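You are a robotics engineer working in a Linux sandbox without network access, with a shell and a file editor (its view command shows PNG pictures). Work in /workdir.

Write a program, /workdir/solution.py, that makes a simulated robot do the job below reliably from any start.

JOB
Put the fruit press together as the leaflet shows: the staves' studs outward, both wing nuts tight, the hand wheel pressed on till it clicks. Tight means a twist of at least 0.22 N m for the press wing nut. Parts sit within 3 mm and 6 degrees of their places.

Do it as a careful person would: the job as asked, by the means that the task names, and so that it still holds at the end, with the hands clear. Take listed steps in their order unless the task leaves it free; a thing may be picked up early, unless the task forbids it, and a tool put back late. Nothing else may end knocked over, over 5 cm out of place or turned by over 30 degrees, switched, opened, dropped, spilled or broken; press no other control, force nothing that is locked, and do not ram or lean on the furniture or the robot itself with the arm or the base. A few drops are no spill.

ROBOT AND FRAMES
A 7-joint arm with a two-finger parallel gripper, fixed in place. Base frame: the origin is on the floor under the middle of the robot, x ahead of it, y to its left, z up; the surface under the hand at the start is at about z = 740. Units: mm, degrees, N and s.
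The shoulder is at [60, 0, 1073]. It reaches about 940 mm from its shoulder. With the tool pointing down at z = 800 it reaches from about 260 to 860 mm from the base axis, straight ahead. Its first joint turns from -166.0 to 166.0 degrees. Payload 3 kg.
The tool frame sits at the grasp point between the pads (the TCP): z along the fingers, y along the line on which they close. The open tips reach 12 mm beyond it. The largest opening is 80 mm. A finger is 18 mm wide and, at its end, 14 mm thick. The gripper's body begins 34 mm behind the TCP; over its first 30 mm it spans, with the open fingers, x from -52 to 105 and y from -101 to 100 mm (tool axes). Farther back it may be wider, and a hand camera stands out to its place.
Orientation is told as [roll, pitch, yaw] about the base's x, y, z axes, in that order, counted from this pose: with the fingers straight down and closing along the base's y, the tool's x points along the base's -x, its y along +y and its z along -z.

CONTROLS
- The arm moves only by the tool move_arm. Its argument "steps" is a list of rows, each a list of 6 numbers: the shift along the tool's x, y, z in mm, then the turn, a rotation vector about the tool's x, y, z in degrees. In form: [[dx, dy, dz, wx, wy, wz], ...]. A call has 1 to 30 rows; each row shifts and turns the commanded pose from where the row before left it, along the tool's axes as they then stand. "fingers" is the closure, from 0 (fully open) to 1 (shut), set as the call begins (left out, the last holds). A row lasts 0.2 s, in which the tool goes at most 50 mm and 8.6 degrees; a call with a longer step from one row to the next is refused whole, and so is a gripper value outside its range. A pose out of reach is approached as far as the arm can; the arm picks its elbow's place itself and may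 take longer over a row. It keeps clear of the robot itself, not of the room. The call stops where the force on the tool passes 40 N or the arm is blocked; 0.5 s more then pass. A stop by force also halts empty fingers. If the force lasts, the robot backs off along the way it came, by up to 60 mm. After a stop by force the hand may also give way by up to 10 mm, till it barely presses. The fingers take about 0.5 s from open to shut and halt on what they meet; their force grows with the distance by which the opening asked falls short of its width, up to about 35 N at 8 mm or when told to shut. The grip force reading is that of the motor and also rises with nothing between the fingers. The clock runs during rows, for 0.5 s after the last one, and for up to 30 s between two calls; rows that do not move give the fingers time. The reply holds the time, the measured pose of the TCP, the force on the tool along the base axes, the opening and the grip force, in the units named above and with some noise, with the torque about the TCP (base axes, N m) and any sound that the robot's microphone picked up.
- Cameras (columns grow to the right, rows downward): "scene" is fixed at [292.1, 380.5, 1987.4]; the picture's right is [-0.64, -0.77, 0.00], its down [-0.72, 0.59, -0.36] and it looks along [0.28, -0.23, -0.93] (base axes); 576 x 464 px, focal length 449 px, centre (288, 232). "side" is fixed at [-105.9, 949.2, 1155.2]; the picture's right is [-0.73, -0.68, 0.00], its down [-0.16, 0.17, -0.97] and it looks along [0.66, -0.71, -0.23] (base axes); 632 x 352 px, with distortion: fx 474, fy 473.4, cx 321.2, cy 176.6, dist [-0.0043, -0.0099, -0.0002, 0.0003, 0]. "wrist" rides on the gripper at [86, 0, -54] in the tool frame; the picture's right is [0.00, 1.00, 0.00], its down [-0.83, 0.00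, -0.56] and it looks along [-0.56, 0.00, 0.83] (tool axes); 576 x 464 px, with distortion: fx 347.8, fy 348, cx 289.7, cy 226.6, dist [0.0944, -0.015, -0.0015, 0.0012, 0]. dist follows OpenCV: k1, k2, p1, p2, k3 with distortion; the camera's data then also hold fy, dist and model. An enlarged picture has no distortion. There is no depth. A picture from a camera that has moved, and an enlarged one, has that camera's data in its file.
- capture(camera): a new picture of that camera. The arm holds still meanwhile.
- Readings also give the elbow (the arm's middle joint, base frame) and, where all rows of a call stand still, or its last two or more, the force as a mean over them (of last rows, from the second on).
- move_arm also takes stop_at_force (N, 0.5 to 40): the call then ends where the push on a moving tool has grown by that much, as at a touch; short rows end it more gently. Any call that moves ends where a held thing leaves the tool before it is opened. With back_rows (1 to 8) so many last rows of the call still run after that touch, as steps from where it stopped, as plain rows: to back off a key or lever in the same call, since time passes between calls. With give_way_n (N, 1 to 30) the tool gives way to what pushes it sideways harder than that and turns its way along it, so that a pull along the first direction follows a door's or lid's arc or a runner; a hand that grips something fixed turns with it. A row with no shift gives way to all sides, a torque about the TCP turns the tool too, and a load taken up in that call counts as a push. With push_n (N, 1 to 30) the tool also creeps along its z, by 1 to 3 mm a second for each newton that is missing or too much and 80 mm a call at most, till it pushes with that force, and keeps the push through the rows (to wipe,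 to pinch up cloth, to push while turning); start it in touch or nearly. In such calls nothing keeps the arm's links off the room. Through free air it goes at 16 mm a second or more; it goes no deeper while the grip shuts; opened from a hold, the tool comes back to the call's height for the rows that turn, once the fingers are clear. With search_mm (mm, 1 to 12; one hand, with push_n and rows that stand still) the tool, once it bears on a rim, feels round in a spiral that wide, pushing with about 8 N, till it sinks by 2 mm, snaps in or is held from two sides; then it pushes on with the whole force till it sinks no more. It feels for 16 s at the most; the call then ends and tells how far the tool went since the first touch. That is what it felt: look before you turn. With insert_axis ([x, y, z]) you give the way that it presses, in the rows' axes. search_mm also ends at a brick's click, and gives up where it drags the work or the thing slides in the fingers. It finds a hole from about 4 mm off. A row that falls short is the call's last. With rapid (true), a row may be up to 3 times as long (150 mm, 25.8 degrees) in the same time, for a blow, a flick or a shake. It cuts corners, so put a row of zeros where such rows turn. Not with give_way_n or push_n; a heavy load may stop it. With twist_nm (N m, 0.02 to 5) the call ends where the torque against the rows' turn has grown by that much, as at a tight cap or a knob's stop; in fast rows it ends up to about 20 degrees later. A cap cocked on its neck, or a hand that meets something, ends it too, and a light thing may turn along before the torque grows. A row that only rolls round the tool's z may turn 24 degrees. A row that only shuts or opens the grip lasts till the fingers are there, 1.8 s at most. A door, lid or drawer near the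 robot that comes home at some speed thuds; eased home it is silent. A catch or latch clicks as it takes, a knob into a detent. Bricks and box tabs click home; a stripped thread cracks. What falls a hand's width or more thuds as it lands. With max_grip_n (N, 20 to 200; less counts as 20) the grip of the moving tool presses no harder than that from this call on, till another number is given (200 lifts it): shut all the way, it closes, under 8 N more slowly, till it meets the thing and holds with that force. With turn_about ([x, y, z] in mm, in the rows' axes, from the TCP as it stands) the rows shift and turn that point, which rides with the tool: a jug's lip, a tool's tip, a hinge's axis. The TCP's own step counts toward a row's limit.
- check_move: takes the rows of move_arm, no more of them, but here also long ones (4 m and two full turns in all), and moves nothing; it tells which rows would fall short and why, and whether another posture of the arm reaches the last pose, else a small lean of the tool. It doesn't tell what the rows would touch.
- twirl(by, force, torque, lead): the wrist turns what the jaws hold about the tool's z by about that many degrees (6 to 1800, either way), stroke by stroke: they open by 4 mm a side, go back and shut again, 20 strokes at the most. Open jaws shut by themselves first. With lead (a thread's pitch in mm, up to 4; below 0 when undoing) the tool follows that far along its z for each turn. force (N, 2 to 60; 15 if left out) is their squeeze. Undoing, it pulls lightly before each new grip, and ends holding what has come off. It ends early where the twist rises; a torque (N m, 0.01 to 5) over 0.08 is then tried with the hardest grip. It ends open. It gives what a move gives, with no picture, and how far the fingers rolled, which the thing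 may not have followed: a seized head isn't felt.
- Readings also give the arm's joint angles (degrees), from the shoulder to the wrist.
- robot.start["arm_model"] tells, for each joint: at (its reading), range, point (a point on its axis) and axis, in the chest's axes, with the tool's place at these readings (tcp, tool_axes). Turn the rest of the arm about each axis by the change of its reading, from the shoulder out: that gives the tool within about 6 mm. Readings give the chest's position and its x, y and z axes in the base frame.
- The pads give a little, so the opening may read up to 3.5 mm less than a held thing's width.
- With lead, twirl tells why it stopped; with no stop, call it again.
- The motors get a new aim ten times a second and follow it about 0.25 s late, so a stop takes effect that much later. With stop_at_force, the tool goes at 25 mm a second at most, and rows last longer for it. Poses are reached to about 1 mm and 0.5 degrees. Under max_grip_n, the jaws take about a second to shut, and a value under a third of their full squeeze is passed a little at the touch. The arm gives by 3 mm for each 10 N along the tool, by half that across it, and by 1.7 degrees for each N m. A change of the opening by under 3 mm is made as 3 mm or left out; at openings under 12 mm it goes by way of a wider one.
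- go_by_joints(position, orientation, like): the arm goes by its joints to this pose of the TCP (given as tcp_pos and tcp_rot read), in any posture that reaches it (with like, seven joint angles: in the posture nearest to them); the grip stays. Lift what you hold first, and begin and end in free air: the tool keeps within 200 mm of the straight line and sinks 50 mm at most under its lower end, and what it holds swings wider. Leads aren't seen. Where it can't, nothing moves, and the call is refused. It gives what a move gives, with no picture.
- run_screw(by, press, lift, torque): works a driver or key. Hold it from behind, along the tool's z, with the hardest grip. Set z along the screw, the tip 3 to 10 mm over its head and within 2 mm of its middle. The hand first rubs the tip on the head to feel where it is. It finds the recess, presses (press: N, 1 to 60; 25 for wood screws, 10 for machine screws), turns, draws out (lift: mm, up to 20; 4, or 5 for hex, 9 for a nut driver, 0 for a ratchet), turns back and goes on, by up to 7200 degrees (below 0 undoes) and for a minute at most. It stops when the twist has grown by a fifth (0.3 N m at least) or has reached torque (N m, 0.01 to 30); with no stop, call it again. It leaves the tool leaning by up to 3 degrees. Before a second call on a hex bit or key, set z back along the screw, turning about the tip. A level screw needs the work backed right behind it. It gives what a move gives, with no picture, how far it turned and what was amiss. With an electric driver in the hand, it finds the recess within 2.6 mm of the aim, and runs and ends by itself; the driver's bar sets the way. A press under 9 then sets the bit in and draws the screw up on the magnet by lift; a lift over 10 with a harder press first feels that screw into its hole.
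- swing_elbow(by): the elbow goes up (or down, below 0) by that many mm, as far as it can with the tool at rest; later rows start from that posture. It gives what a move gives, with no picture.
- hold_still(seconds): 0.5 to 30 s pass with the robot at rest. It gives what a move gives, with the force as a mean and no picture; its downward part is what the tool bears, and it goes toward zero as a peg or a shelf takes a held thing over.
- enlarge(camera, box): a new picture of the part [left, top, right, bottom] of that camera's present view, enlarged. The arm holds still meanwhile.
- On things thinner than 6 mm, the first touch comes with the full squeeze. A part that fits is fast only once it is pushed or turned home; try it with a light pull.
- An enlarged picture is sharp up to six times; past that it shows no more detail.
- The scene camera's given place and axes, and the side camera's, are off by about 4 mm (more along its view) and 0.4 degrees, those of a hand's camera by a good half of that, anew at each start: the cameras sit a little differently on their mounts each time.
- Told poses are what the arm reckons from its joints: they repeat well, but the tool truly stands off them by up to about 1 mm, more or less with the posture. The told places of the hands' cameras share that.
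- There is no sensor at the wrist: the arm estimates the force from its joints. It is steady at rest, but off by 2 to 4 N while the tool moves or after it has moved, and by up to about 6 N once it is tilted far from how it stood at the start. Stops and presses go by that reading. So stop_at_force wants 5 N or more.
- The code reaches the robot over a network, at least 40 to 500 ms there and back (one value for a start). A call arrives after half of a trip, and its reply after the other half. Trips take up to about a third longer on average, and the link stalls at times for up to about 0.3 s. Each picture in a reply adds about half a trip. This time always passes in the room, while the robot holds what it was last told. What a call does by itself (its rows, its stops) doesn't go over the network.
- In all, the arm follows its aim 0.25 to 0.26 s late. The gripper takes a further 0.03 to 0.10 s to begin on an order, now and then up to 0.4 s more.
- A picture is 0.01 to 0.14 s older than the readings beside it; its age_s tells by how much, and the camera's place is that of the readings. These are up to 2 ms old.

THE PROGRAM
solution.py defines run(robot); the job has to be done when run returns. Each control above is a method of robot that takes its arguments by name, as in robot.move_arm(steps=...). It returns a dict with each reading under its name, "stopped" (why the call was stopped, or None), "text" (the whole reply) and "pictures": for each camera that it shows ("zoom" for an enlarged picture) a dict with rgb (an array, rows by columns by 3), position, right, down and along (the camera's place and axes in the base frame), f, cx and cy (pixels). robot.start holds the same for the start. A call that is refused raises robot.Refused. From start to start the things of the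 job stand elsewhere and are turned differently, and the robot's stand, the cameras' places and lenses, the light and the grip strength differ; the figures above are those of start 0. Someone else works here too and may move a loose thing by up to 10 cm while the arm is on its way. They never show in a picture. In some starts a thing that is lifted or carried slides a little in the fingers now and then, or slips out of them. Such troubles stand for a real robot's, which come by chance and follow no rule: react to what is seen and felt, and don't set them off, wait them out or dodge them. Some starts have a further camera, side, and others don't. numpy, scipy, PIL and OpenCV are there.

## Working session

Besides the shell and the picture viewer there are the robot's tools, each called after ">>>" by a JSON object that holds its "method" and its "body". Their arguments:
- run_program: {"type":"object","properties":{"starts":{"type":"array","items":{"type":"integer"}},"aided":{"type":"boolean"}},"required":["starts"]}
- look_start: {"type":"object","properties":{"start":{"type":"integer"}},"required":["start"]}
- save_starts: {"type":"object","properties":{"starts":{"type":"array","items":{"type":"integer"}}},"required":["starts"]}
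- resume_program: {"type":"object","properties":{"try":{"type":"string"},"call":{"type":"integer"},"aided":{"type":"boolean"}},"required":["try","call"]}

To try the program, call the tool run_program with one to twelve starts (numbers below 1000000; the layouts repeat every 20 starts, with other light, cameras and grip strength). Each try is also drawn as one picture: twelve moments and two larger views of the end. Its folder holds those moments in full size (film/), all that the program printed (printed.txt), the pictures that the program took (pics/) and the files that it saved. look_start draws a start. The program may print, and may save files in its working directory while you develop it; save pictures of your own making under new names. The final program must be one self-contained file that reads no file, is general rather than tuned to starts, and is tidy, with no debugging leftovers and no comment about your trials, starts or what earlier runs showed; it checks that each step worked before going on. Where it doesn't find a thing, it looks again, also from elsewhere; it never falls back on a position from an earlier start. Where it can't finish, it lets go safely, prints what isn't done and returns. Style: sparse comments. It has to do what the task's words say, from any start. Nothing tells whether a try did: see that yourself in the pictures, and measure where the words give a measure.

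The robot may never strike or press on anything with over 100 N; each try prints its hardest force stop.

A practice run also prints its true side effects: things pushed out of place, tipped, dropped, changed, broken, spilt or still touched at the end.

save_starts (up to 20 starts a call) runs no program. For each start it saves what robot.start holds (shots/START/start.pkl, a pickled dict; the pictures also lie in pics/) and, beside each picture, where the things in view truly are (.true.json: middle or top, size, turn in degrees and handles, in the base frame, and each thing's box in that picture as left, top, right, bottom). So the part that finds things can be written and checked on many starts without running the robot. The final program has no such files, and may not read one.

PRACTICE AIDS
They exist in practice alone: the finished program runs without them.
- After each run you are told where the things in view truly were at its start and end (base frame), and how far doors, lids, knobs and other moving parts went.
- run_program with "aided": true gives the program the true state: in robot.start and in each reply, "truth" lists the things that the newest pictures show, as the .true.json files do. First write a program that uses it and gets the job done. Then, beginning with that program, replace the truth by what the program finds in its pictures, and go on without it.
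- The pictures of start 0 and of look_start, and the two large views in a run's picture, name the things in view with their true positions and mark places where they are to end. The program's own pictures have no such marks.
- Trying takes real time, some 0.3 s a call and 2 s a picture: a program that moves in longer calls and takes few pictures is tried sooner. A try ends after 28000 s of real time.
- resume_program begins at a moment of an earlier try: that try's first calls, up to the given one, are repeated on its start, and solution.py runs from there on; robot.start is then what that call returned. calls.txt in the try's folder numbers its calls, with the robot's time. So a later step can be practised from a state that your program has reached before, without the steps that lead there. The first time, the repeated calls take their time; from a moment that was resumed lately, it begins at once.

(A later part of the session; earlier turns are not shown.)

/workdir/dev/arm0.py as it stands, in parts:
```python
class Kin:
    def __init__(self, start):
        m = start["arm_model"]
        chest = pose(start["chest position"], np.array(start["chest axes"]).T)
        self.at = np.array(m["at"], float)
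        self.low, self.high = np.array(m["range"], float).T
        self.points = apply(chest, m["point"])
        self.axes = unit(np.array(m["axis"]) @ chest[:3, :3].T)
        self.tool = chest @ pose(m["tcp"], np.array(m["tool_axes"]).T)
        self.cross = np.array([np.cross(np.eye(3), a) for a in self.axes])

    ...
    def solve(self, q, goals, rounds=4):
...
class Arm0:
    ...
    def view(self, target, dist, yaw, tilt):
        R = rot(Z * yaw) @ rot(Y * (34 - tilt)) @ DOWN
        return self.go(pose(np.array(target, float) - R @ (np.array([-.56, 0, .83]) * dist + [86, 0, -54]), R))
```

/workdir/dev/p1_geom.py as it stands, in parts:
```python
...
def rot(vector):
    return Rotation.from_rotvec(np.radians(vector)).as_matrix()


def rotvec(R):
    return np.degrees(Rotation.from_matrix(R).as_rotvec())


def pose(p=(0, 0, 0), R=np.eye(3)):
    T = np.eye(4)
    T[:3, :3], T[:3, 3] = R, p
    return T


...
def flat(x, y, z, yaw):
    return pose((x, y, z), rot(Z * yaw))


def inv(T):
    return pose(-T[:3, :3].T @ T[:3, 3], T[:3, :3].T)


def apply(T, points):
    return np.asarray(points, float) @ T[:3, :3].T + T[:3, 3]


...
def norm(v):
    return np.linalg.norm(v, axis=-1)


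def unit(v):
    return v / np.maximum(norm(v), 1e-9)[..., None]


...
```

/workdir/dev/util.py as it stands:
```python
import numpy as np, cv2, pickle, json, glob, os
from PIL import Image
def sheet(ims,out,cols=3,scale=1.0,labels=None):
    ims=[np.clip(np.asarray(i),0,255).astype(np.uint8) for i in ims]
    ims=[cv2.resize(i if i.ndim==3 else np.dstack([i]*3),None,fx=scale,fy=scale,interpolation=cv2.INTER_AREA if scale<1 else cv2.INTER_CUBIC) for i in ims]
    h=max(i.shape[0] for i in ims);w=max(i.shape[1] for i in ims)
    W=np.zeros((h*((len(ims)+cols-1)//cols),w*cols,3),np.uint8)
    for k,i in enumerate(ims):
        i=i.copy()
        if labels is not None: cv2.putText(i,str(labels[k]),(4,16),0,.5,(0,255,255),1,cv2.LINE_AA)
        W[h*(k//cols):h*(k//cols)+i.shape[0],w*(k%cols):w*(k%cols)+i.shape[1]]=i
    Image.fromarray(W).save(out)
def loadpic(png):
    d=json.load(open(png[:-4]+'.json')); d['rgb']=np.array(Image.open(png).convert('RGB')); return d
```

View /tmp/m1.png

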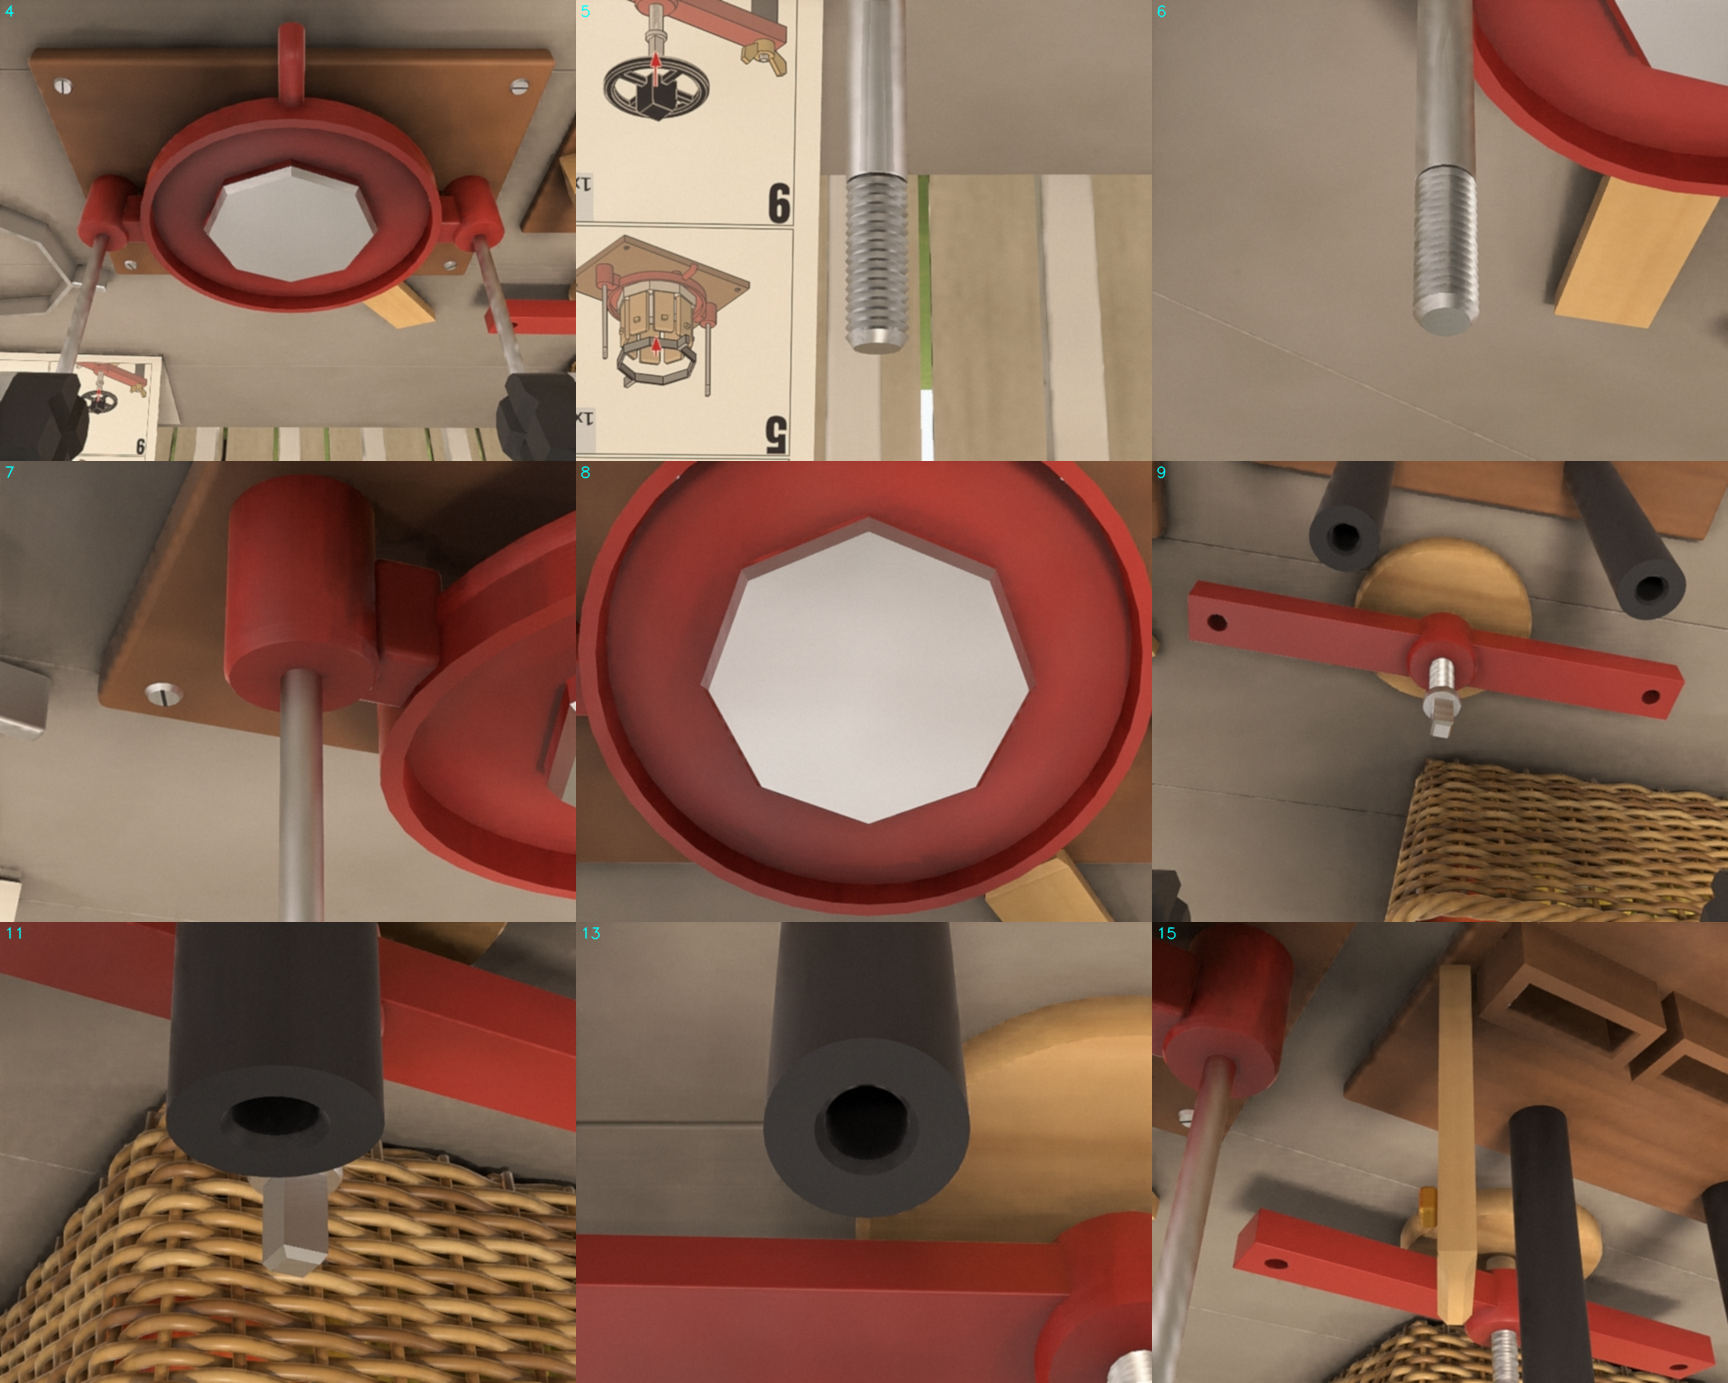

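View /tmp/m2.png

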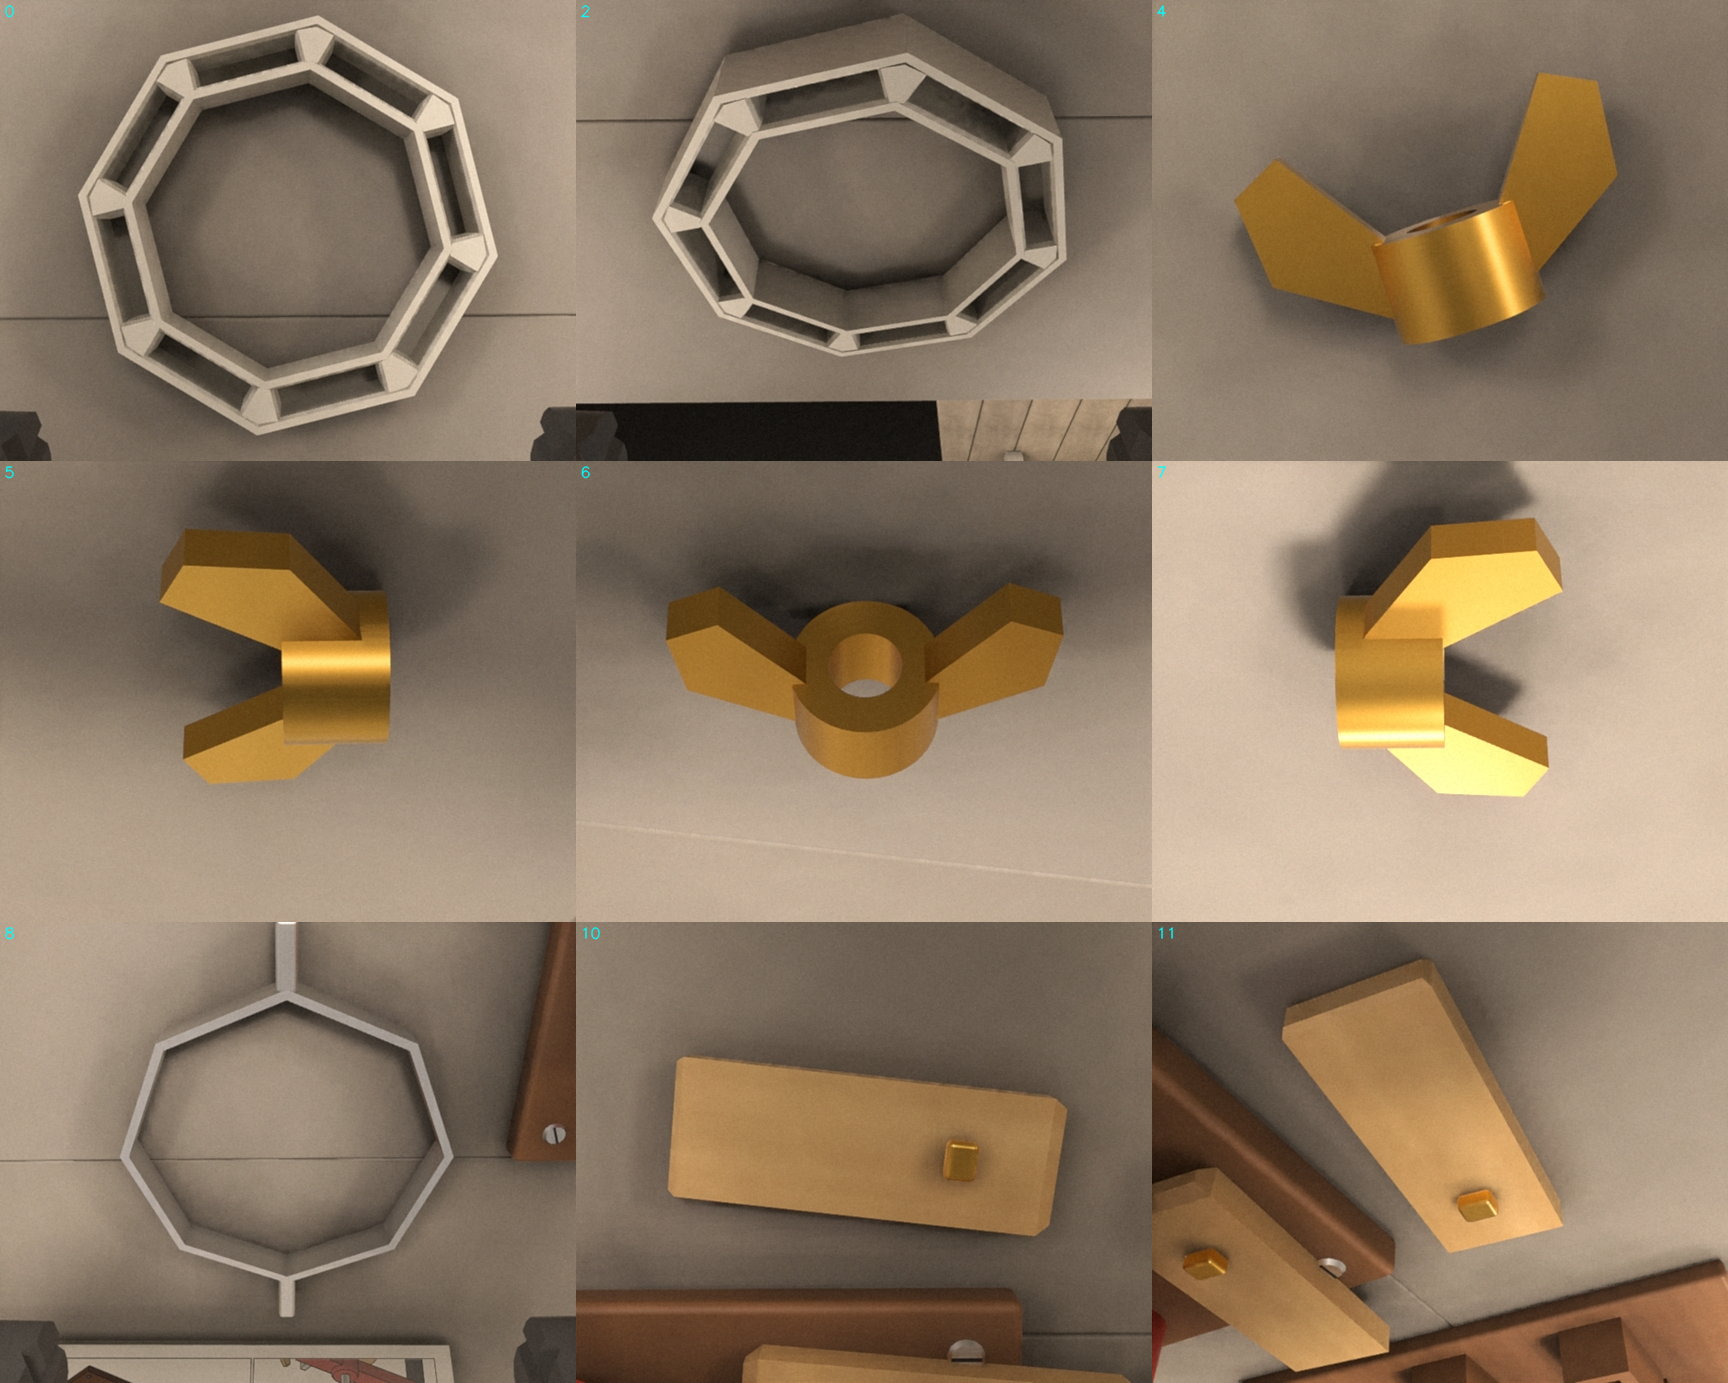

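```bash
cd /workdir; cat > dev/p2_shape.py <<'E'


# ---------------------------------------------------------------- shapes

def block(x, y, z):
    """Corners of a box; a single number is a half width."""
    spans = [(-s, s) if np.isscalar(s) else s for s in (x, y, z)]
    return np.array(list(itertools.product(*spans)), float)


def circle(r, z, n=24, at=(0, 0)):
    a = np.arange(n) * 2 * np.pi / n
    return np.column_stack([at[0] + r * np.cos(a), at[1] + r * np.sin(a), np.full(n, float(z))])


def lathe(profile, n=24, at=(0, 0)):
    return np.vstack([circle(r, z, n, at) for r, z in profile])


def stack(profile):
    """Corners of a box with bevels, from (half x, half y, z) levels."""
    return np.vstack([block(x, y, (z,)) for x, y, z in profile])


def around(corners, n):
    return [corners @ rot(Z * 360 * k / n).T for k in range(n)]


def wall(profile, n=8):
    """The n straight pieces of a closed wall with a (distance, z) profile and a corner on x."""
    half = np.pi / n
    piece = np.array([(a, s * a * np.tan(half), z) for a, z in profile for s in (-1, 1)])
    return around(piece @ rot(Z * 180 / n).T, n)


class Solid:
    def __init__(self, corners):
        self.corners = np.array(corners, float)
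        self.hull = ConvexHull(self.corners)
        self.planes = self.hull.equations[np.unique(self.hull.equations.round(4), axis=0, return_index=True)[1]]
        self.centre = (self.corners.min(0) + self.corners.max(0)) / 2
        self.radius = norm(self.corners - self.centre).max()

    def depth(self, points):
        return -(points @ self.planes[:, :3].T + self.planes[:, 3]).max(-1)

    def edges(self):
        normals = self.hull.equations[:, :3]
        for face, others in enumerate(self.hull.neighbors):
            for k, other in enumerate(others):
                if face < other and normals[face] @ normals[other] < 0.9999:
                    yield np.delete(self.hull.simplices[face], k), normals[face], normals[other]

    def skin(self, step):
        points = []
        for a, b, c in self.corners[self.hull.simplices]:
            n = int(np.ceil(max(norm(b - a), norm(c - a), norm(c - b)) / step))
            i, j = np.triu_indices(n + 1)
            points.append(a + np.outer(j - i, b - a) / n + np.outer(i, c - a) / n)
        return np.vstack(points)

    def hides(self, points, eye):
        ray = eye - points
        along = np.clip(((self.centre - points) * ray).sum(1) / (ray * ray).sum(1), 0, 1)
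        near = np.flatnonzero(norm(points + along[:, None] * ray - self.centre) < self.radius)
        hidden = np.zeros(len(points), bool)
        height = points[near] @ self.planes[:, :3].T + self.planes[:, 3] + 0.05
        rate = ray[near] @ self.planes[:, :3].T + 1e-9
        cut = -height / rate
        enter = np.where(rate < 0, cut, 0).max(1, initial=0)
        hidden[near] = enter < np.where(rate > 0, cut, 1).min(1, initial=1)
        return hidden


class Shape:
    """A rigid body made of convex solids, with points along its edges and level circles (marks)."""

    def __init__(self, solids, marks=(), step=3.0):
        self.solids = [Solid(s) for s in solids]
        rows = []
        for solid in self.solids:
            for ends, n1, n2 in solid.edges():
                a, b = solid.corners[ends]
                n = max(1, round(norm(b - a) / step))
                rows += [(a + (b - a) * (k + 0.5) / n, unit(b - a), n1, n2) for k in range(n)]
        p, t, n1, n2 = np.array(rows).transpose(1, 0, 2)
        in1, in2 = unit(n1 * (n1 * n2).sum(1)[:, None] - n2), unit(n2 * (n1 * n2).sum(1)[:, None] - n1)
        buried = self.holds(p + 0.2 * (n1 + in1)) & self.holds(p + 0.2 * (n2 + in2))
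        for n, inward in ((n1, in1), (n2, in2)):
            buried |= self.holds(p - 0.2 * inward - 0.02 * n) & ~self.holds(p - 0.2 * inward + 0.02 * n)
        rows = [r for r, b in zip(rows, buried) if not b]
        for r, z, at, up in marks:
            ring = circle(r, z, max(12, round(6.3 * r / step)), at)
            rows += [(c, unit(np.cross(Z, c - (*at, z))), Z * up, Z * up) for c in ring]
        self.points, self.tangents, self.n1, self.n2 = np.array(rows).transpose(1, 0, 2)
        bend = (self.n1 * self.n2).sum(1)
        self.sharp = (bend < 0.9) | (bend > 0.99999)
        corners = np.vstack([s.corners for s in self.solids])
        self.corners = corners[ConvexHull(corners).vertices]
        self.centre = (corners.min(0) + corners.max(0)) / 2
        self.radius = norm(corners - self.centre).max()
        skin = np.vstack([corners, self.points] + [s.skin(5) for s in self.solids])
        self.cloud = skin[np.unique((skin / 4).round(), axis=0, return_index=True)[1]]

    def holds(self, points):
        return np.any([s.depth(points) > 0 for s in self.solids], axis=0)

    def hides(self, T, points, eye):
        back = inv(T)
        points, eye = apply(back, points), apply(back, eye)
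        hidden = np.zeros(len(points), bool)
        for solid in self.solids:
            hidden |= solid.hides(points, eye)
        return hidden

    def seen(self, T, eye):
        """Indices of the edge points that show from the eye."""
        ray = apply(inv(T), eye) - self.points
        f1, f2 = (ray * self.n1).sum(1) > 0, (ray * self.n2).sum(1) > 0
        index = np.flatnonzero((f1 ^ f2) | (f1 & f2 & self.sharp))
        return index[~self.hides(T, apply(T, self.points[index]), eye)]
E
cat > dev/p4_view.py <<'E'


# ---------------------------------------------------------------- pictures

class View:
    """An undistorted picture; covers lists the (shape, pose) of the robot's parts in it."""

    def __init__(self, picture, fix=np.eye(4), covers=()):
        self.told = pose(picture["position"], Rotation.from_matrix(
            np.column_stack([picture[k] for k in ("right", "down", "along")])).as_matrix())
        self.camera = self.told @ fix
        self.covers = list(covers)
        self.f, self.middle = picture["f"], np.array([picture["cx"], picture["cy"]]) - 0.5
        rgb = np.asarray(picture["rgb"], np.float32)
        if picture.get("dist") is not None:
            K = np.array([[self.f, 0, self.middle[0]], [0, picture["fy"], self.middle[1]], [0, 0, 1]])
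            plain = K.copy()
            plain[1, 1] = self.f
            maps = cv2.initUndistortRectifyMap(K, np.array(picture["dist"], float), None, plain, rgb.shape[1::-1], cv2.CV_32FC1)
            rgb = cv2.remap(rgb, *maps, cv2.INTER_CUBIC, borderMode=cv2.BORDER_REPLICATE)
        self.rgb = rgb
        self.size = np.array(rgb.shape[1::-1])
        self.blurred = {}

    @property
    def eye(self):
        return self.camera[:3, 3]

    def project(self, points):
        c = (points - self.eye) @ self.camera[:3, :3]
        return self.f * c[..., :2] / np.maximum(c[..., 2:], 1) + self.middle, c[..., 2]

    def rays(self, uv):
        uv = (np.asarray(uv, float) - self.middle) / self.f
        return np.concatenate([uv, np.ones_like(uv[..., :1])], axis=-1) @ self.camera[:3, :3].T

    def on_level(self, uv, z):
        rays = self.rays(uv)
        return self.eye + rays * ((z - self.eye[2]) / np.minimum(rays[..., 2], -1e-3))[..., None]

    def inside(self, uv, border=3):
        return ((uv > border) & (uv < self.size - 1 - border)).all(-1)

    def soft(self, sigma):
        if sigma not in self.blurred:
            self.blurred[sigma] = cv2.GaussianBlur(np.sqrt(np.maximum(self.rgb, 0) + 12) * 20, (0, 0), sigma)
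        return self.blurred[sigma]

    def outline(self, shape, T, others=()):
        """Visible edge points of a shape: index, pixel, pixel normal and mm per pixel."""
        index = shape.seen(T, self.eye)
        p = apply(T, shape.points[index])
        uv, depth = self.project(p)
        run = self.project(p + 0.1 * shape.tangents[index] @ T[:3, :3].T)[0] - uv
        keep = self.inside(uv) & (depth > 20) & (norm(run) * depth / self.f > 0.025)
        for other, place in itertools.chain(others, self.covers):
            keep[keep] = ~other.hides(place, p[keep], self.eye)
        return index[keep], uv[keep], unit(run[keep])[:, ::-1] * (1, -1), depth[keep] / self.f

    def edges(self, uv, normal, reach):
        """Offsets (pixels) and strengths of the clearest edges across each point."""
        scale = float(np.clip(2.0 ** np.round(np.log2(reach / 8)), 1, 8))
        s = np.arange(-reach - 1.5 * scale, reach + 1.6 * scale, 0.5 * scale)
        side = np.array([-1.5, 0, 1.5]) * scale
        at = uv[:, None, None] + side[:, None, None] * (normal[:, ::-1] * (1, -1))[:, None, None] + s[:, None] * normal[:, None, None]
        grid = at.reshape(-1, len(s), 2).astype(np.float32)
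        strip = cv2.remap(self.soft(0.7 * scale), grid, None, cv2.INTER_LINEAR, borderMode=cv2.BORDER_REPLICATE).reshape(*at.shape[:3], 3)
        mean = strip.mean(1)
        across = norm(mean[:, 2:] - mean[:, :-2])
        along = norm(strip[:, 2, 1:-1] - strip[:, 0, 1:-1]) / 3
        before, here, after = across[:, :-2], across[:, 1:-1], across[:, 2:]
        strength = np.where((here > before) & (here >= after), here - 1.5 * along[:, 1:-1], 0)
        offset = s[2:-2] + 0.25 * scale * (before - after) / np.minimum(before - 2 * here + after, -1e-6)
        best = np.argsort(-strength, axis=1)[:, :4]
        return np.take_along_axis(offset, best, 1), np.maximum(np.take_along_axis(strength, best, 1), 0)


def pick_edges(offset, strength, spread):
    """Per point, the miss to the likeliest edge and its weight; offset and spread in mm."""
    clear = np.clip((strength - 1.5) / 4, 0, 1) * np.sqrt(strength / (strength.max(1, keepdims=True) + 1e-6))
    weight = clear / (1 + (offset / spread[:, None]) ** 2) ** 2
    best = weight.argmax(1)[:, None]
    return np.take_along_axis(offset, best, 1)[:, 0], np.take_along_axis(weight, best, 1)[:, 0]
E
cat > dev/measure.py <<'E'
exec(open('/workdir/dev/p1_geom.py').read()); exec(open('/workdir/dev/p2_shape.py').read()); exec(open('/workdir/dev/p4_view.py').read())
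from util import *
def draw(view,items,img=None,k=1):
    img=np.ascontiguousarray(np.clip(view.rgb,0,255).astype(np.uint8)) if img is None else img
    if k!=1: img=cv2.resize(img,None,fx=k,fy=k,interpolation=cv2.INTER_CUBIC)
    for sh,T in items:
        i,uv,n,mm=view.outline(sh,T,[(a,b) for a,b in items if b is not T])
        for u in (uv+.5)*k-.5: cv2.circle(img,tuple(int(round(c*16)) for c in u),14,(0,255,0),-1,cv2.LINE_AA,4)
    return img
def tie(shape,solids,marks):
    # express each sample as weights on the corner list
    V=np.vstack(solids); out=[]
    segs=[];o=0
    for s in shape.solids:
        segs+=[e+o for e,_,_ in s.edges()]; o+=len(s.corners)
    segs=np.array(segs); A=V[segs[:,0]];B=V[segs[:,1]]
    nm=sum(max(12,round(6.3*m[0]/shape.step)) for m in marks)
    P=shape.points[:len(shape.points)-nm]
    t=np.clip(((P[:,None]-A)*(B-A)).sum(2)/((B-A)**2).sum(1),0,1)
    j=norm(A+t[...,None]*(B-A)-P[:,None]).argmin(1); t=t[np.arange(len(P)),j]
    ns=[max(12,round(6.3*m[0]/shape.step)) for m in marks]
    def pts(solids,marks):
        V=np.vstack(solids)
        return np.vstack([V[segs[j,0]]*(1-t[:,None])+V[segs[j,1]]*t[:,None]]+[circle(m[0],m[1],n,m[2]) for m,n in zip(marks,ns)])
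    return pts
def measure(make,P,free,T,views,sched=(4,3,2,1.2,.8,.5,.4),step=2,posesig=(9,9,9,9,9,9),viewsig=(1,.15),verbose=True,others=(),corr=None):
    P=dict(P); nv=len(views); corr=[np.eye(4) for v in views] if corr is None else corr
    base=[v.camera.copy() for v in views]; xs=np.zeros(6*nv); xp=np.zeros(6); T0=T.copy()
    for reach in sched:
        so,ma=make(P); sh=Shape(so,ma,step); sh.step=step; pts=tie(sh,so,ma)
        dP=[(pts(*make({**P,k:P[k]+.01}))-sh.points)/.01 for k in free]
        J=[];O=[];S=[];MM=[]
        for vi,v in enumerate(views):
            i,uv,n,mm=v.outline(sh,T,others)
            if len(i)<3: continue
            off,st=v.edges(uv,n,max(3,reach*1.5/mm.mean()))
            p=apply(T,sh.points[i]); r=unit(p-v.eye); m=unit(np.cross(r,sh.tangents[i]@T[:3,:3].T))
            m*=np.sign(((v.project(p+m*.1)[0]-uv)*n).sum(1))[:,None]
            g=((v.project(p+m*.1)[0]-uv)*n).sum(1)*10
            j=np.zeros((len(i),6+6*nv+len(free)))
            j[:,:3]=m; j[:,3:6]=np.radians(np.cross(p-T[:3,3],m))
            j[:,6+6*vi:9+6*vi]=-m; j[:,9+6*vi:12+6*vi]=-np.radians(np.cross(p-v.eye,m))
            for k,d in enumerate(dP): j[:,6+6*nv+k]=((d[i]@T[:3,:3].T)*m).sum(1)
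            J.append(j);O.append(off/g[:,None]);S.append(st);MM.append(mm)
        J=np.vstack(J);O=np.vstack(O);S=np.vstack(S);MM=np.concatenate(MM)
        pr=np.concatenate([1/np.array(posesig,float)**2,np.tile([1/viewsig[0]**2]*3+[1/viewsig[1]**2]*3,nv),np.full(len(free),1/3.**2)])
        x0=np.concatenate([xp,xs,np.zeros(len(free))]); x=np.zeros(J.shape[1])
        for sp in (1,.7,.5,.4,.3):
            spread=np.maximum(reach*sp,.5*MM)
            e,w=pick_edges(O-(J@x)[:,None],S,spread); w=w/np.maximum(spread,.3)**2*.2
            H=J.T@(J*w[:,None])+np.diag(pr); x+=np.linalg.solve(H,J.T@(w*e)-pr*(x0+x))
        xp+=x[:6]; xs+=x[6:6+6*nv]
        T=pose(T[:3,3]+x[:3],rot(x[3:6])@T[:3,:3])
        for vi,v in enumerate(views):
            y=x[6+6*vi:12+6*vi]; v.camera=pose(v.camera[:3,3]+y[:3],rot(y[3:])@v.camera[:3,:3])
        for k,name in enumerate(free): P[name]+=x[6+6*nv+k]
    sd=np.sqrt(np.diag(np.linalg.inv(H)))[6+6*nv:]
    if verbose:
        print('pose',T[:3,3].round(2),rotvec(T[:3,:3]).round(2),'inl %.2f'%np.mean((abs(e)<np.maximum(.3,.7*MM))&(w>0)))
        print(' '.join(f'{k}={P[k]:.2f}({s:.2f})' for k,s in zip(free,sd)))
        print('view corr',[ (inv(b)@v.camera)[:3,3].round(1).tolist() for b,v in zip(base,views)])
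    return P,T,Shape(*make(P),step)
def tri(*obs):
    A=np.zeros((3,3));b=np.zeros(3)
    for v,uv in obs:
        d=unit(v.rays(np.array(uv,float))); M=np.eye(3)-np.outer(d,d); A+=M;b+=M@v.eye
    return np.linalg.solve(A,b).round(1)
s0,l0=pickle.load(open('/workdir/runs/006_start0/meas.pkl','rb')); s5,l5=pickle.load(open('/workdir/runs/006_start5/meas.pkl','rb'))
V0=lambda i:View(s0[i][1]); V5=lambda i:View(s5[i][1])
E
cat > /tmp/t.py <<'E'
import sys; sys.path.insert(0,'/workdir/dev')
from measure import *
print('post tip',tri((V0(5),(301,346)),(V0(6),(294,320))), 'thread',tri((V0(5),(301,180)),(V0(6),(294,180))))
print('foot top',tri((V0(7),(301,215)),(V0(4),(102,236))))
print('boss',tri((V0(8),(293,70)),(V0(4),(291,174))),tri((V0(8),(293,362)),(V0(4),(291,281))))
print('rim far',tri((V0(8),(293,454)),(V0(4),(291,312))))
print('screw',tri((V0(7),(163,232)),(V0(4),(130,266))),V0(4).on_level(np.array([[63,87],[519,87],[450,266],[30,60],[552,62],[291,25]]),752).round(1))
v=V5(4); print('nut',v.on_level(np.array([[82,200],[126,160],[222,238],[240,318],[121,288],[350,200],[386,73],[445,81],[465,174],[387,272]]),751.5).round(1))
v=V5(10); print('stave',v.on_level(np.array([[107,135],[101,142],[93,268],[100,275],[457,313],[472,303],[490,188],[478,174],[368,222],[402,225],[398,259],[367,257]]),750).round(1))
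v=V0(9); print('yoke',v.on_level(np.array([[65,161],[498,235],[37,132],[531,220],[514,258],[38,170]]),790).round(1))
print(tri((V0(9),(65,161)),(V0(15),(124,341))),tri((V0(9),(498,235)),(V0(15),(526,444))),tri((V0(9),(289,272)),(V0(11),(294,343))))
v=V5(8); print('hoop',v.on_level(np.array([[287,394],[122,235],[453,235],[132,235],[287,68],[277,30],[296,30]]),758).round(1))
v=V5(0); print('ring',norm(v.on_level(np.array([[318,16],[79,196],[258,434],[497,255],[313,70],[133,203],[265,380],[442,246],[190,60],[296,35],[200,88],[303,62]]),762)[:,:2]-[396,-82]).round(1))
print(View(s0[0][1]).told.round(2), (inv(s0[0][2])@View(s0[0][1]).told).round(3),(inv(s5[0][2])@View(s5[0][1]).told).round(3))
E
python3 /tmp/t.py
```

```text
post tip [688.7 -11.5 948.3] thread [688.4 -11.5 926.2]
foot top [689.  -11.4 790.4]
boss [638.8 100.9 788.4] [737.4 101.3 789.1]
rim far [776.8 101.5 789.2]
screw [769.6 -19.4 753.2] [[610.5 -20.  752. ]
 [609.8 221.9 752. ]
 [771.1 222.5 752. ]
 [594.2 -31.6 752. ]
 [594.6 233.7 752. ]
 [574.7 100.8 752. ]]
nut [[ 531.9 -325.3  751.5]
 [ 527.2 -320.1  751.5]
 [ 536.4 -308.9  751.5]
 [ 545.9 -306.8  751.5]
 [ 542.3 -320.9  751.5]
 [ 532.  -293.8  751.5]
 [ 517.2 -289.6  751.5]
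 [ 518.1 -282.8  751.5]
 [ 529.  -280.3  751.5]
 [ 540.5 -289.4  751.5]]
stave [[532.  148.1 750. ]
 [533.8 146.5 750. ]
 [566.4 143.1 750. ]
 [568.2 144.8 750. ]
 [578.4 238.  750. ]
 [575.6 241.9 750. ]
 [545.4 245.2 750. ]
 [541.8 242.  750. ]
 [554.2 214.3 750. ]
 [555.  223.  750. ]
 [563.9 222.2 750. ]
 [563.4 214.2 750. ]]
yoke [[802.3 273.3 790. ]
 [807.2 491.  790. ]
 [789.  260.7 790. ]
 [795.3 504.  790. ]
 [819.9 504.5 790. ]
 [809.6 260.4 790. ]]
[807.3 271.2 781.7] [812.4 495.3 781.6] [812.4 383.6 837. ]
hoop [[ 874.8 -134.1  758. ]
 [ 779.2 -205.5  758. ]
 [ 779.3  -62.   758. ]
 [ 779.2 -201.2  758. ]
 [ 706.9 -133.9  758. ]
 [ 693.2 -137.5  758. ]
 [ 693.2 -130.6  758. ]]
ring [72.  71.7 71.4 71.6 53.7 53.2 52.8 52.7 65.4 64.9 55.6 55.9]
[[-0.0000e+00  9.7000e-01  2.6000e-01  6.0410e+02]
 [ 1.0000e+00  0.0000e+00 -0.0000e+00  9.9600e+01]
 [-0.0000e+00  2.6000e-01 -9.7000e-01  1.1008e+03]
 [ 0.0000e+00  0.0000e+00  0.0000e+00  1.0000e+00]] [[ 2.0000e-03 -8.2700e-01 -5.6200e-01  8.6723e+01]
 [ 1.0000e+00  1.0000e-03  2.0000e-03 -3.9300e-01]
 [-1.0000e-03 -5.6200e-01  8.2700e-01 -5.5158e+01]
 [ 0.0000e+00  0.0000e+00  0.0000e+00  1.0000e+00]] [[ 1.0000e-03 -8.2500e-01 -5.6500e-01  8.6973e+01]
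 [ 1.0000e+00  0.0000e+00  2.0000e-03 -4.3400e-01]
 [-2.0000e-03 -5.6500e-01  8.2500e-01 -5.5443e+01]
 [ 0.0000e+00  0.0000e+00  0.0000e+00  1.0000e+00]]
```

```bash
cd /workdir; cat > /tmp/t.py <<'E'
import sys; sys.path.insert(0,'/workdir/dev')
from measure import *
from types import SimpleNamespace as NS
ims=[]
def base(P):
    p=NS(**P); O=(0,0)
    so=[block(p.bx,p.by,(0,p.bz)), lathe([(p.tr,p.tz0),(p.tr,p.tf)],48), lathe([(p.o1,p.tf-1),(p.o1,p.oz1),(p.o2,p.oz2)],8), block((-p.sp,-85),5,(p.sz0,p.sz1))]
    ma=[(p.tr,p.tz,O,1),(p.ti,p.tz,O,1)]
    for s in (-1,1):
        so+=[lathe([(p.fr,p.bz-1),(p.fr,p.fz)],24,(0,s*p.py)),lathe([(p.pr,p.fz-1),(p.pr,p.pz1),(p.pr2,p.pz2)],20,(0,s*p.py))]
        ma+=[(5,p.bz+1,(t*p.sx,s*p.sy),1) for t in (-1,1)]
    return so,ma
P=dict(bx=95,by=135,bz=12,tr=88,ti=84,tz0=34,tf=40,tz=49,o1=52,o2=49.5,oz1=46,oz2=49,sp=118,sz0=30,sz1=40,fr=15,fz=50,py=112,pr=4,pr2=3,pz1=207,pz2=208,sx=80,sy=120)
V=[V0(i) for i in (0,1,2,3,4,5,6,7,8)]
P,T,sh=measure(base,P,[k for k in P if k not in('sp','sz0','sz1','tf')],flat(689,100.5,740,0),V,posesig=(9,9,.3,.1,.1,9),sched=(3,2,1.5,1,.7,.5,.4))
ims+=[draw(V[i],[(sh,T)]) for i in (1,4,7,8)]
def ring(P):
    p=NS(**P)
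    so=wall([(p.a0,0),(p.a1,0),(p.a1,p.h1),(p.a1t,p.h),(p.a0,p.h)])+wall([(p.b0,0),(p.b1,0),(p.b1,p.h),(p.b0t,p.h),(p.b0,p.h1)])
    R=rot(Z*22.5); w=[]
    for a in (p.a1-.3,p.b0+.3):
        for hw,z in ((p.w,0),(p.w,p.h1),(p.wt,p.h+.01)):
            q=R@[a,-hw,z]; w+=[q,q*[1,-1,1]]
    return so+around(np.array(w),8),[]
P=dict(a0=48.8,a1=52,a1t=51.5,b0=63,b0t=63.5,b1=66,h=22,h1=19,w=18.7,wt=20)
V=[V5(i) for i in range(4)]
P,T,sh=measure(ring,P,[k for k in P if k not in ('h1','a1t','b0t')],flat(396,-82,740,81),V,posesig=(9,9,.3,.1,.1,9),sched=(1.5,1,.7,.5,.4,.3),step=2)
ims+=[draw(V[i],[(sh,T)]) for i in (0,2)]
sheet(ims,'/tmp/m1.png')
E
python3 /tmp/t.py
```

```text
pose [688.95 100.17 740.04] [0.03 0.09 0.02] inl 0.71
bx=95.35(0.13) by=135.38(0.19) bz=10.69(0.14) tr=88.46(0.12) ti=83.10(0.11) tz0=31.95(0.18) tz=49.37(0.11) o1=53.14(1.08) o2=49.75(0.07) oz1=39.53(2.81) oz2=48.76(0.12) fr=14.27(0.06) fz=50.27(0.15) py=112.66(0.15) pr=4.03(0.03) pr2=2.98(0.14) pz1=207.30(0.48) pz2=208.72(0.44) sx=80.82(0.19) sy=121.54(0.22)
view corr [[-0.3, 0.3, 0.7], [-0.6, 1.2, 0.6], [-1.6, 0.5, 0.2], [-0.6, -0.4, -0.4], [-0.2, -0.1, -1.0], [-1.0, 0.1, -0.0], [-0.8, 0.1, 0.2], [-0.7, -0.7, -0.3], [-0.2, 0.3, 0.4]]
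pose [395.48 -82.43 740.68] [ 2.000e-02 -1.000e-01  8.167e+01] inl 0.71
a0=49.19(0.04) a1=52.96(0.05) b0=63.18(0.07) b1=66.19(0.04) h=20.50(0.08) w=18.44(0.08) wt=19.35(0.06)
view corr [[-0.1, -0.0, 2.1], [-0.3, -1.0, 1.6], [-0.5, -1.3, 1.3], [-0.6, -0.8, 1.6]]
```

View /tmp/m1.png

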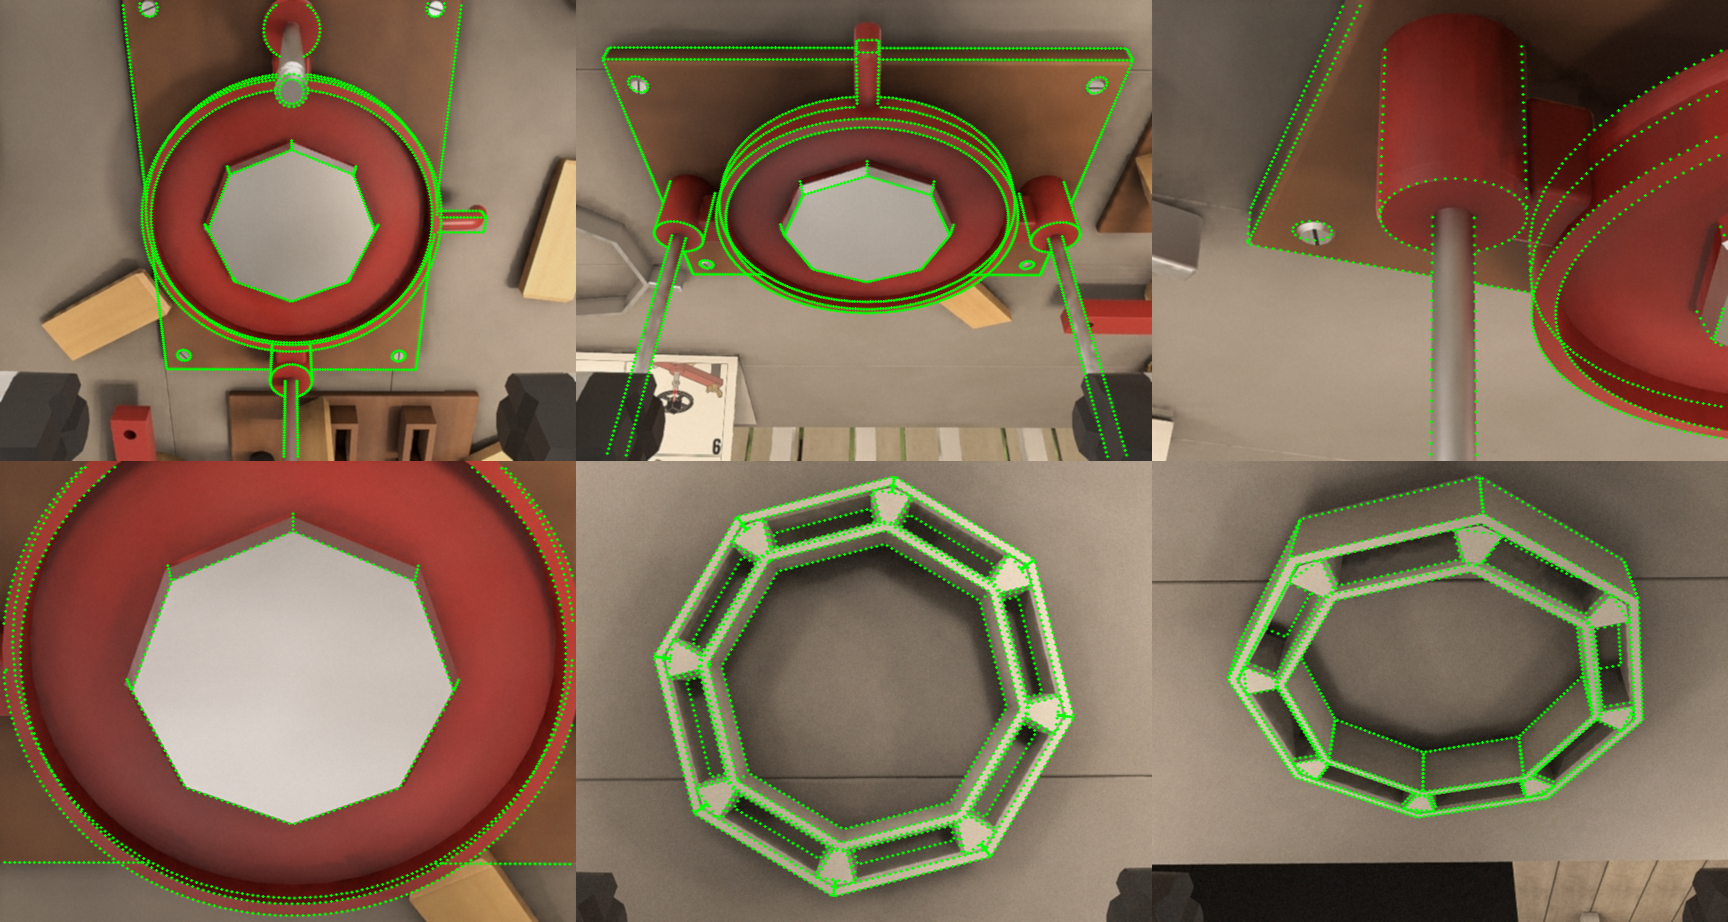

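```bash
cd /workdir; python3 - <<'E'
s=open('dev/measure.py').read()
s=s.replace("verbose=True,others=(),corr=None):","verbose=True,others=(),corr=None,fixsig=(2.5,.3)):")
s=s.replace("viewsig=(1,.15)","viewsig=(.3,.04)")
s=s.replace("base=[v.camera.copy() for v in views];","base=[v.camera.copy() for v in views]; xf=np.zeros(6);")
s=s.replace("j=np.zeros((len(i),6+6*nv+len(free)))","j=np.zeros((len(i),12+6*nv+len(free))); j[:,-6:-3]=-m@v.camera[:3,:3]; j[:,-3:]=-np.radians(np.cross(p-v.eye,m))@v.camera[:3,:3]")
s=s.replace("np.full(len(free),1/3.**2)])","np.full(len(free),1/3.**2),[1/fixsig[0]**2]*3+[1/fixsig[1]**2]*3])")
s=s.replace("np.zeros(len(free))]); x=","np.zeros(len(free)),xf]); x=")
s=s.replace("xp+=x[:6];","xf+=x[-6:]; xp+=x[:6];")
s=s.replace("rot(y[3:])@v.camera[:3,:3])","rot(y[3:])@v.camera[:3,:3])@pose(x[-6:-3],rot(x[-3:]))")
s=s.replace("print('view corr',[ (inv(b)@v.camera)[:3,3].round(1).tolist() for b,v in zip(base,views)])","print('fix',xf.round(2),'jitter',np.abs(xs.reshape(-1,6)).max(0).round(2))\n    measure.fix=pose(xf[:3],rot(xf[3:]))")
s=s.replace("V0=lambda i:View(s0[i][1]); V5=lambda i:View(s5[i][1])","F={0:np.eye(4),5:np.eye(4)}\nV0=lambda i:View(s0[i][1],F[0]); V5=lambda i:View(s5[i][1],F[5])")
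open('dev/measure.py','w').write(s)
E
cat > dev/meas1.py <<'E'
import sys; sys.path.insert(0,'/workdir/dev')
from measure import *
from types import SimpleNamespace as NS
ims=[]
def base(P):
    p=NS(**P); O=(0,0)
    so=[block(p.bx,p.by,(0,p.bz)), lathe([(p.tr,p.tz0),(p.tr,p.tf)],48), lathe([(p.o1,p.tf+.01),(p.o1,p.oz1),(p.o2,p.oz2)],8)]+wall([(p.ti,p.tf-1),(p.tr,p.tf-1),(p.tr,p.tz),(p.ti,p.tz)],48)
    ma=[]
    for s in (-1,1):
        so+=[lathe([(p.fr,p.bz-1),(p.fr,p.fz)],24,(0,s*p.py)),lathe([(p.pr,p.fz-1),(p.pr,p.pz1),(p.pr2,p.pz2)],20,(0,s*p.py))]
        ma+=[(5,p.bz+1,(t*p.sx,s*p.sy),1) for t in (-1,1)]
    return so,ma
P=dict(bx=95,by=135,bz=11,tr=88,ti=83,tz0=32,tf=39,tz=49,o1=52.5,o2=49.5,oz1=45,oz2=48.5,fr=14,fz=50,py=112,pr=4,pr2=3,pz1=207,pz2=208,sx=80,sy=120)
V=[V0(i) for i in (0,1,2,3,4,5,6,7,8)]
P,T,sh=measure(base,P,list(P),flat(689,100.5,740,0),V,posesig=(9,9,.1,.1,.1,9),sched=(2,1.5,1,.7,.5,.4))
F[0]=measure.fix
ims+=[draw(V[i],[(sh,T)])[20:250,100:388] for i in (8,)]
def ring(P):
    p=NS(**P)
    so=wall([(p.a0,0),(p.a1,0),(p.a1,p.ha),(p.a0,p.ha)])+wall([(p.b0,0),(p.b1,0),(p.b1,p.hb),(p.b0,p.hb)])
    R=rot(Z*22.5); w=[]
    for a in (p.a1-.3,p.b0+.3):
        for hw,z in ((p.w,0),(p.w,p.h1),(p.wt,p.h)):
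            q=R@[a,-hw,z]; w+=[q,q*[1,-1,1]]
    return so+around(np.array(w),8),[]
P=dict(a0=48.8,a1=52.5,b0=63,b1=66,h=22,ha=21,hb=21,h1=19,w=18.5,wt=19.5)
V=[V5(i) for i in range(4)]
P,T,sh=measure(ring,P,list(P),flat(396,-82,740,81),V,posesig=(9,9,.1,.1,.1,9),sched=(1.5,1,.7,.5,.4,.3),step=2)
F[5]=measure.fix
pickle.dump(F,open('/tmp/F.pkl','wb'))
ims+=[V[2].rgb[10:240,60:348],draw(V[2],[(sh,T)])[10:240,60:348],V[1].rgb[20:250,200:488]]
sheet(ims,'/tmp/m1.png',2,2.5)
E
python3 dev/meas1.py
```

```text
pose [689.19  99.23 740.08] [-0.02  0.08  0.2 ] inl 0.63
bx=94.96(0.17) by=134.80(0.24) bz=11.25(0.20) tr=88.12(0.16) ti=82.80(0.15) tz0=31.98(0.22) tf=38.52(0.23) tz=49.52(0.18) o1=52.73(0.10) o2=49.61(0.09) oz1=44.21(0.20) oz2=48.90(0.19) fr=14.26(0.06) fz=50.47(0.21) py=112.31(0.20) pr=4.02(0.03) pr2=2.95(0.16) pz1=206.96(0.41) pz2=208.41(0.38) sx=80.49(0.21) sy=121.05(0.26)
fix [-1.5   0.12  0.95 -0.08 -0.01 -0.16] jitter [0.75 0.38 0.43 0.02 0.06 0.02]
pose [394.91 -82.26 740.05] [ 3.000e-02 -8.000e-02  8.149e+01] inl 0.62
a0=50.12(0.48) a1=53.02(0.51) b0=63.67(0.61) b1=67.96(0.65) h=20.38(0.24) ha=20.67(0.22) hb=19.04(0.22) h1=18.50(0.24) w=18.75(0.19) wt=19.77(0.19)
fix [-0.26 -1.31 -2.01  0.11  0.02  0.24] jitter [0.78 0.18 0.41 0.02 0.05 0.01]
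```

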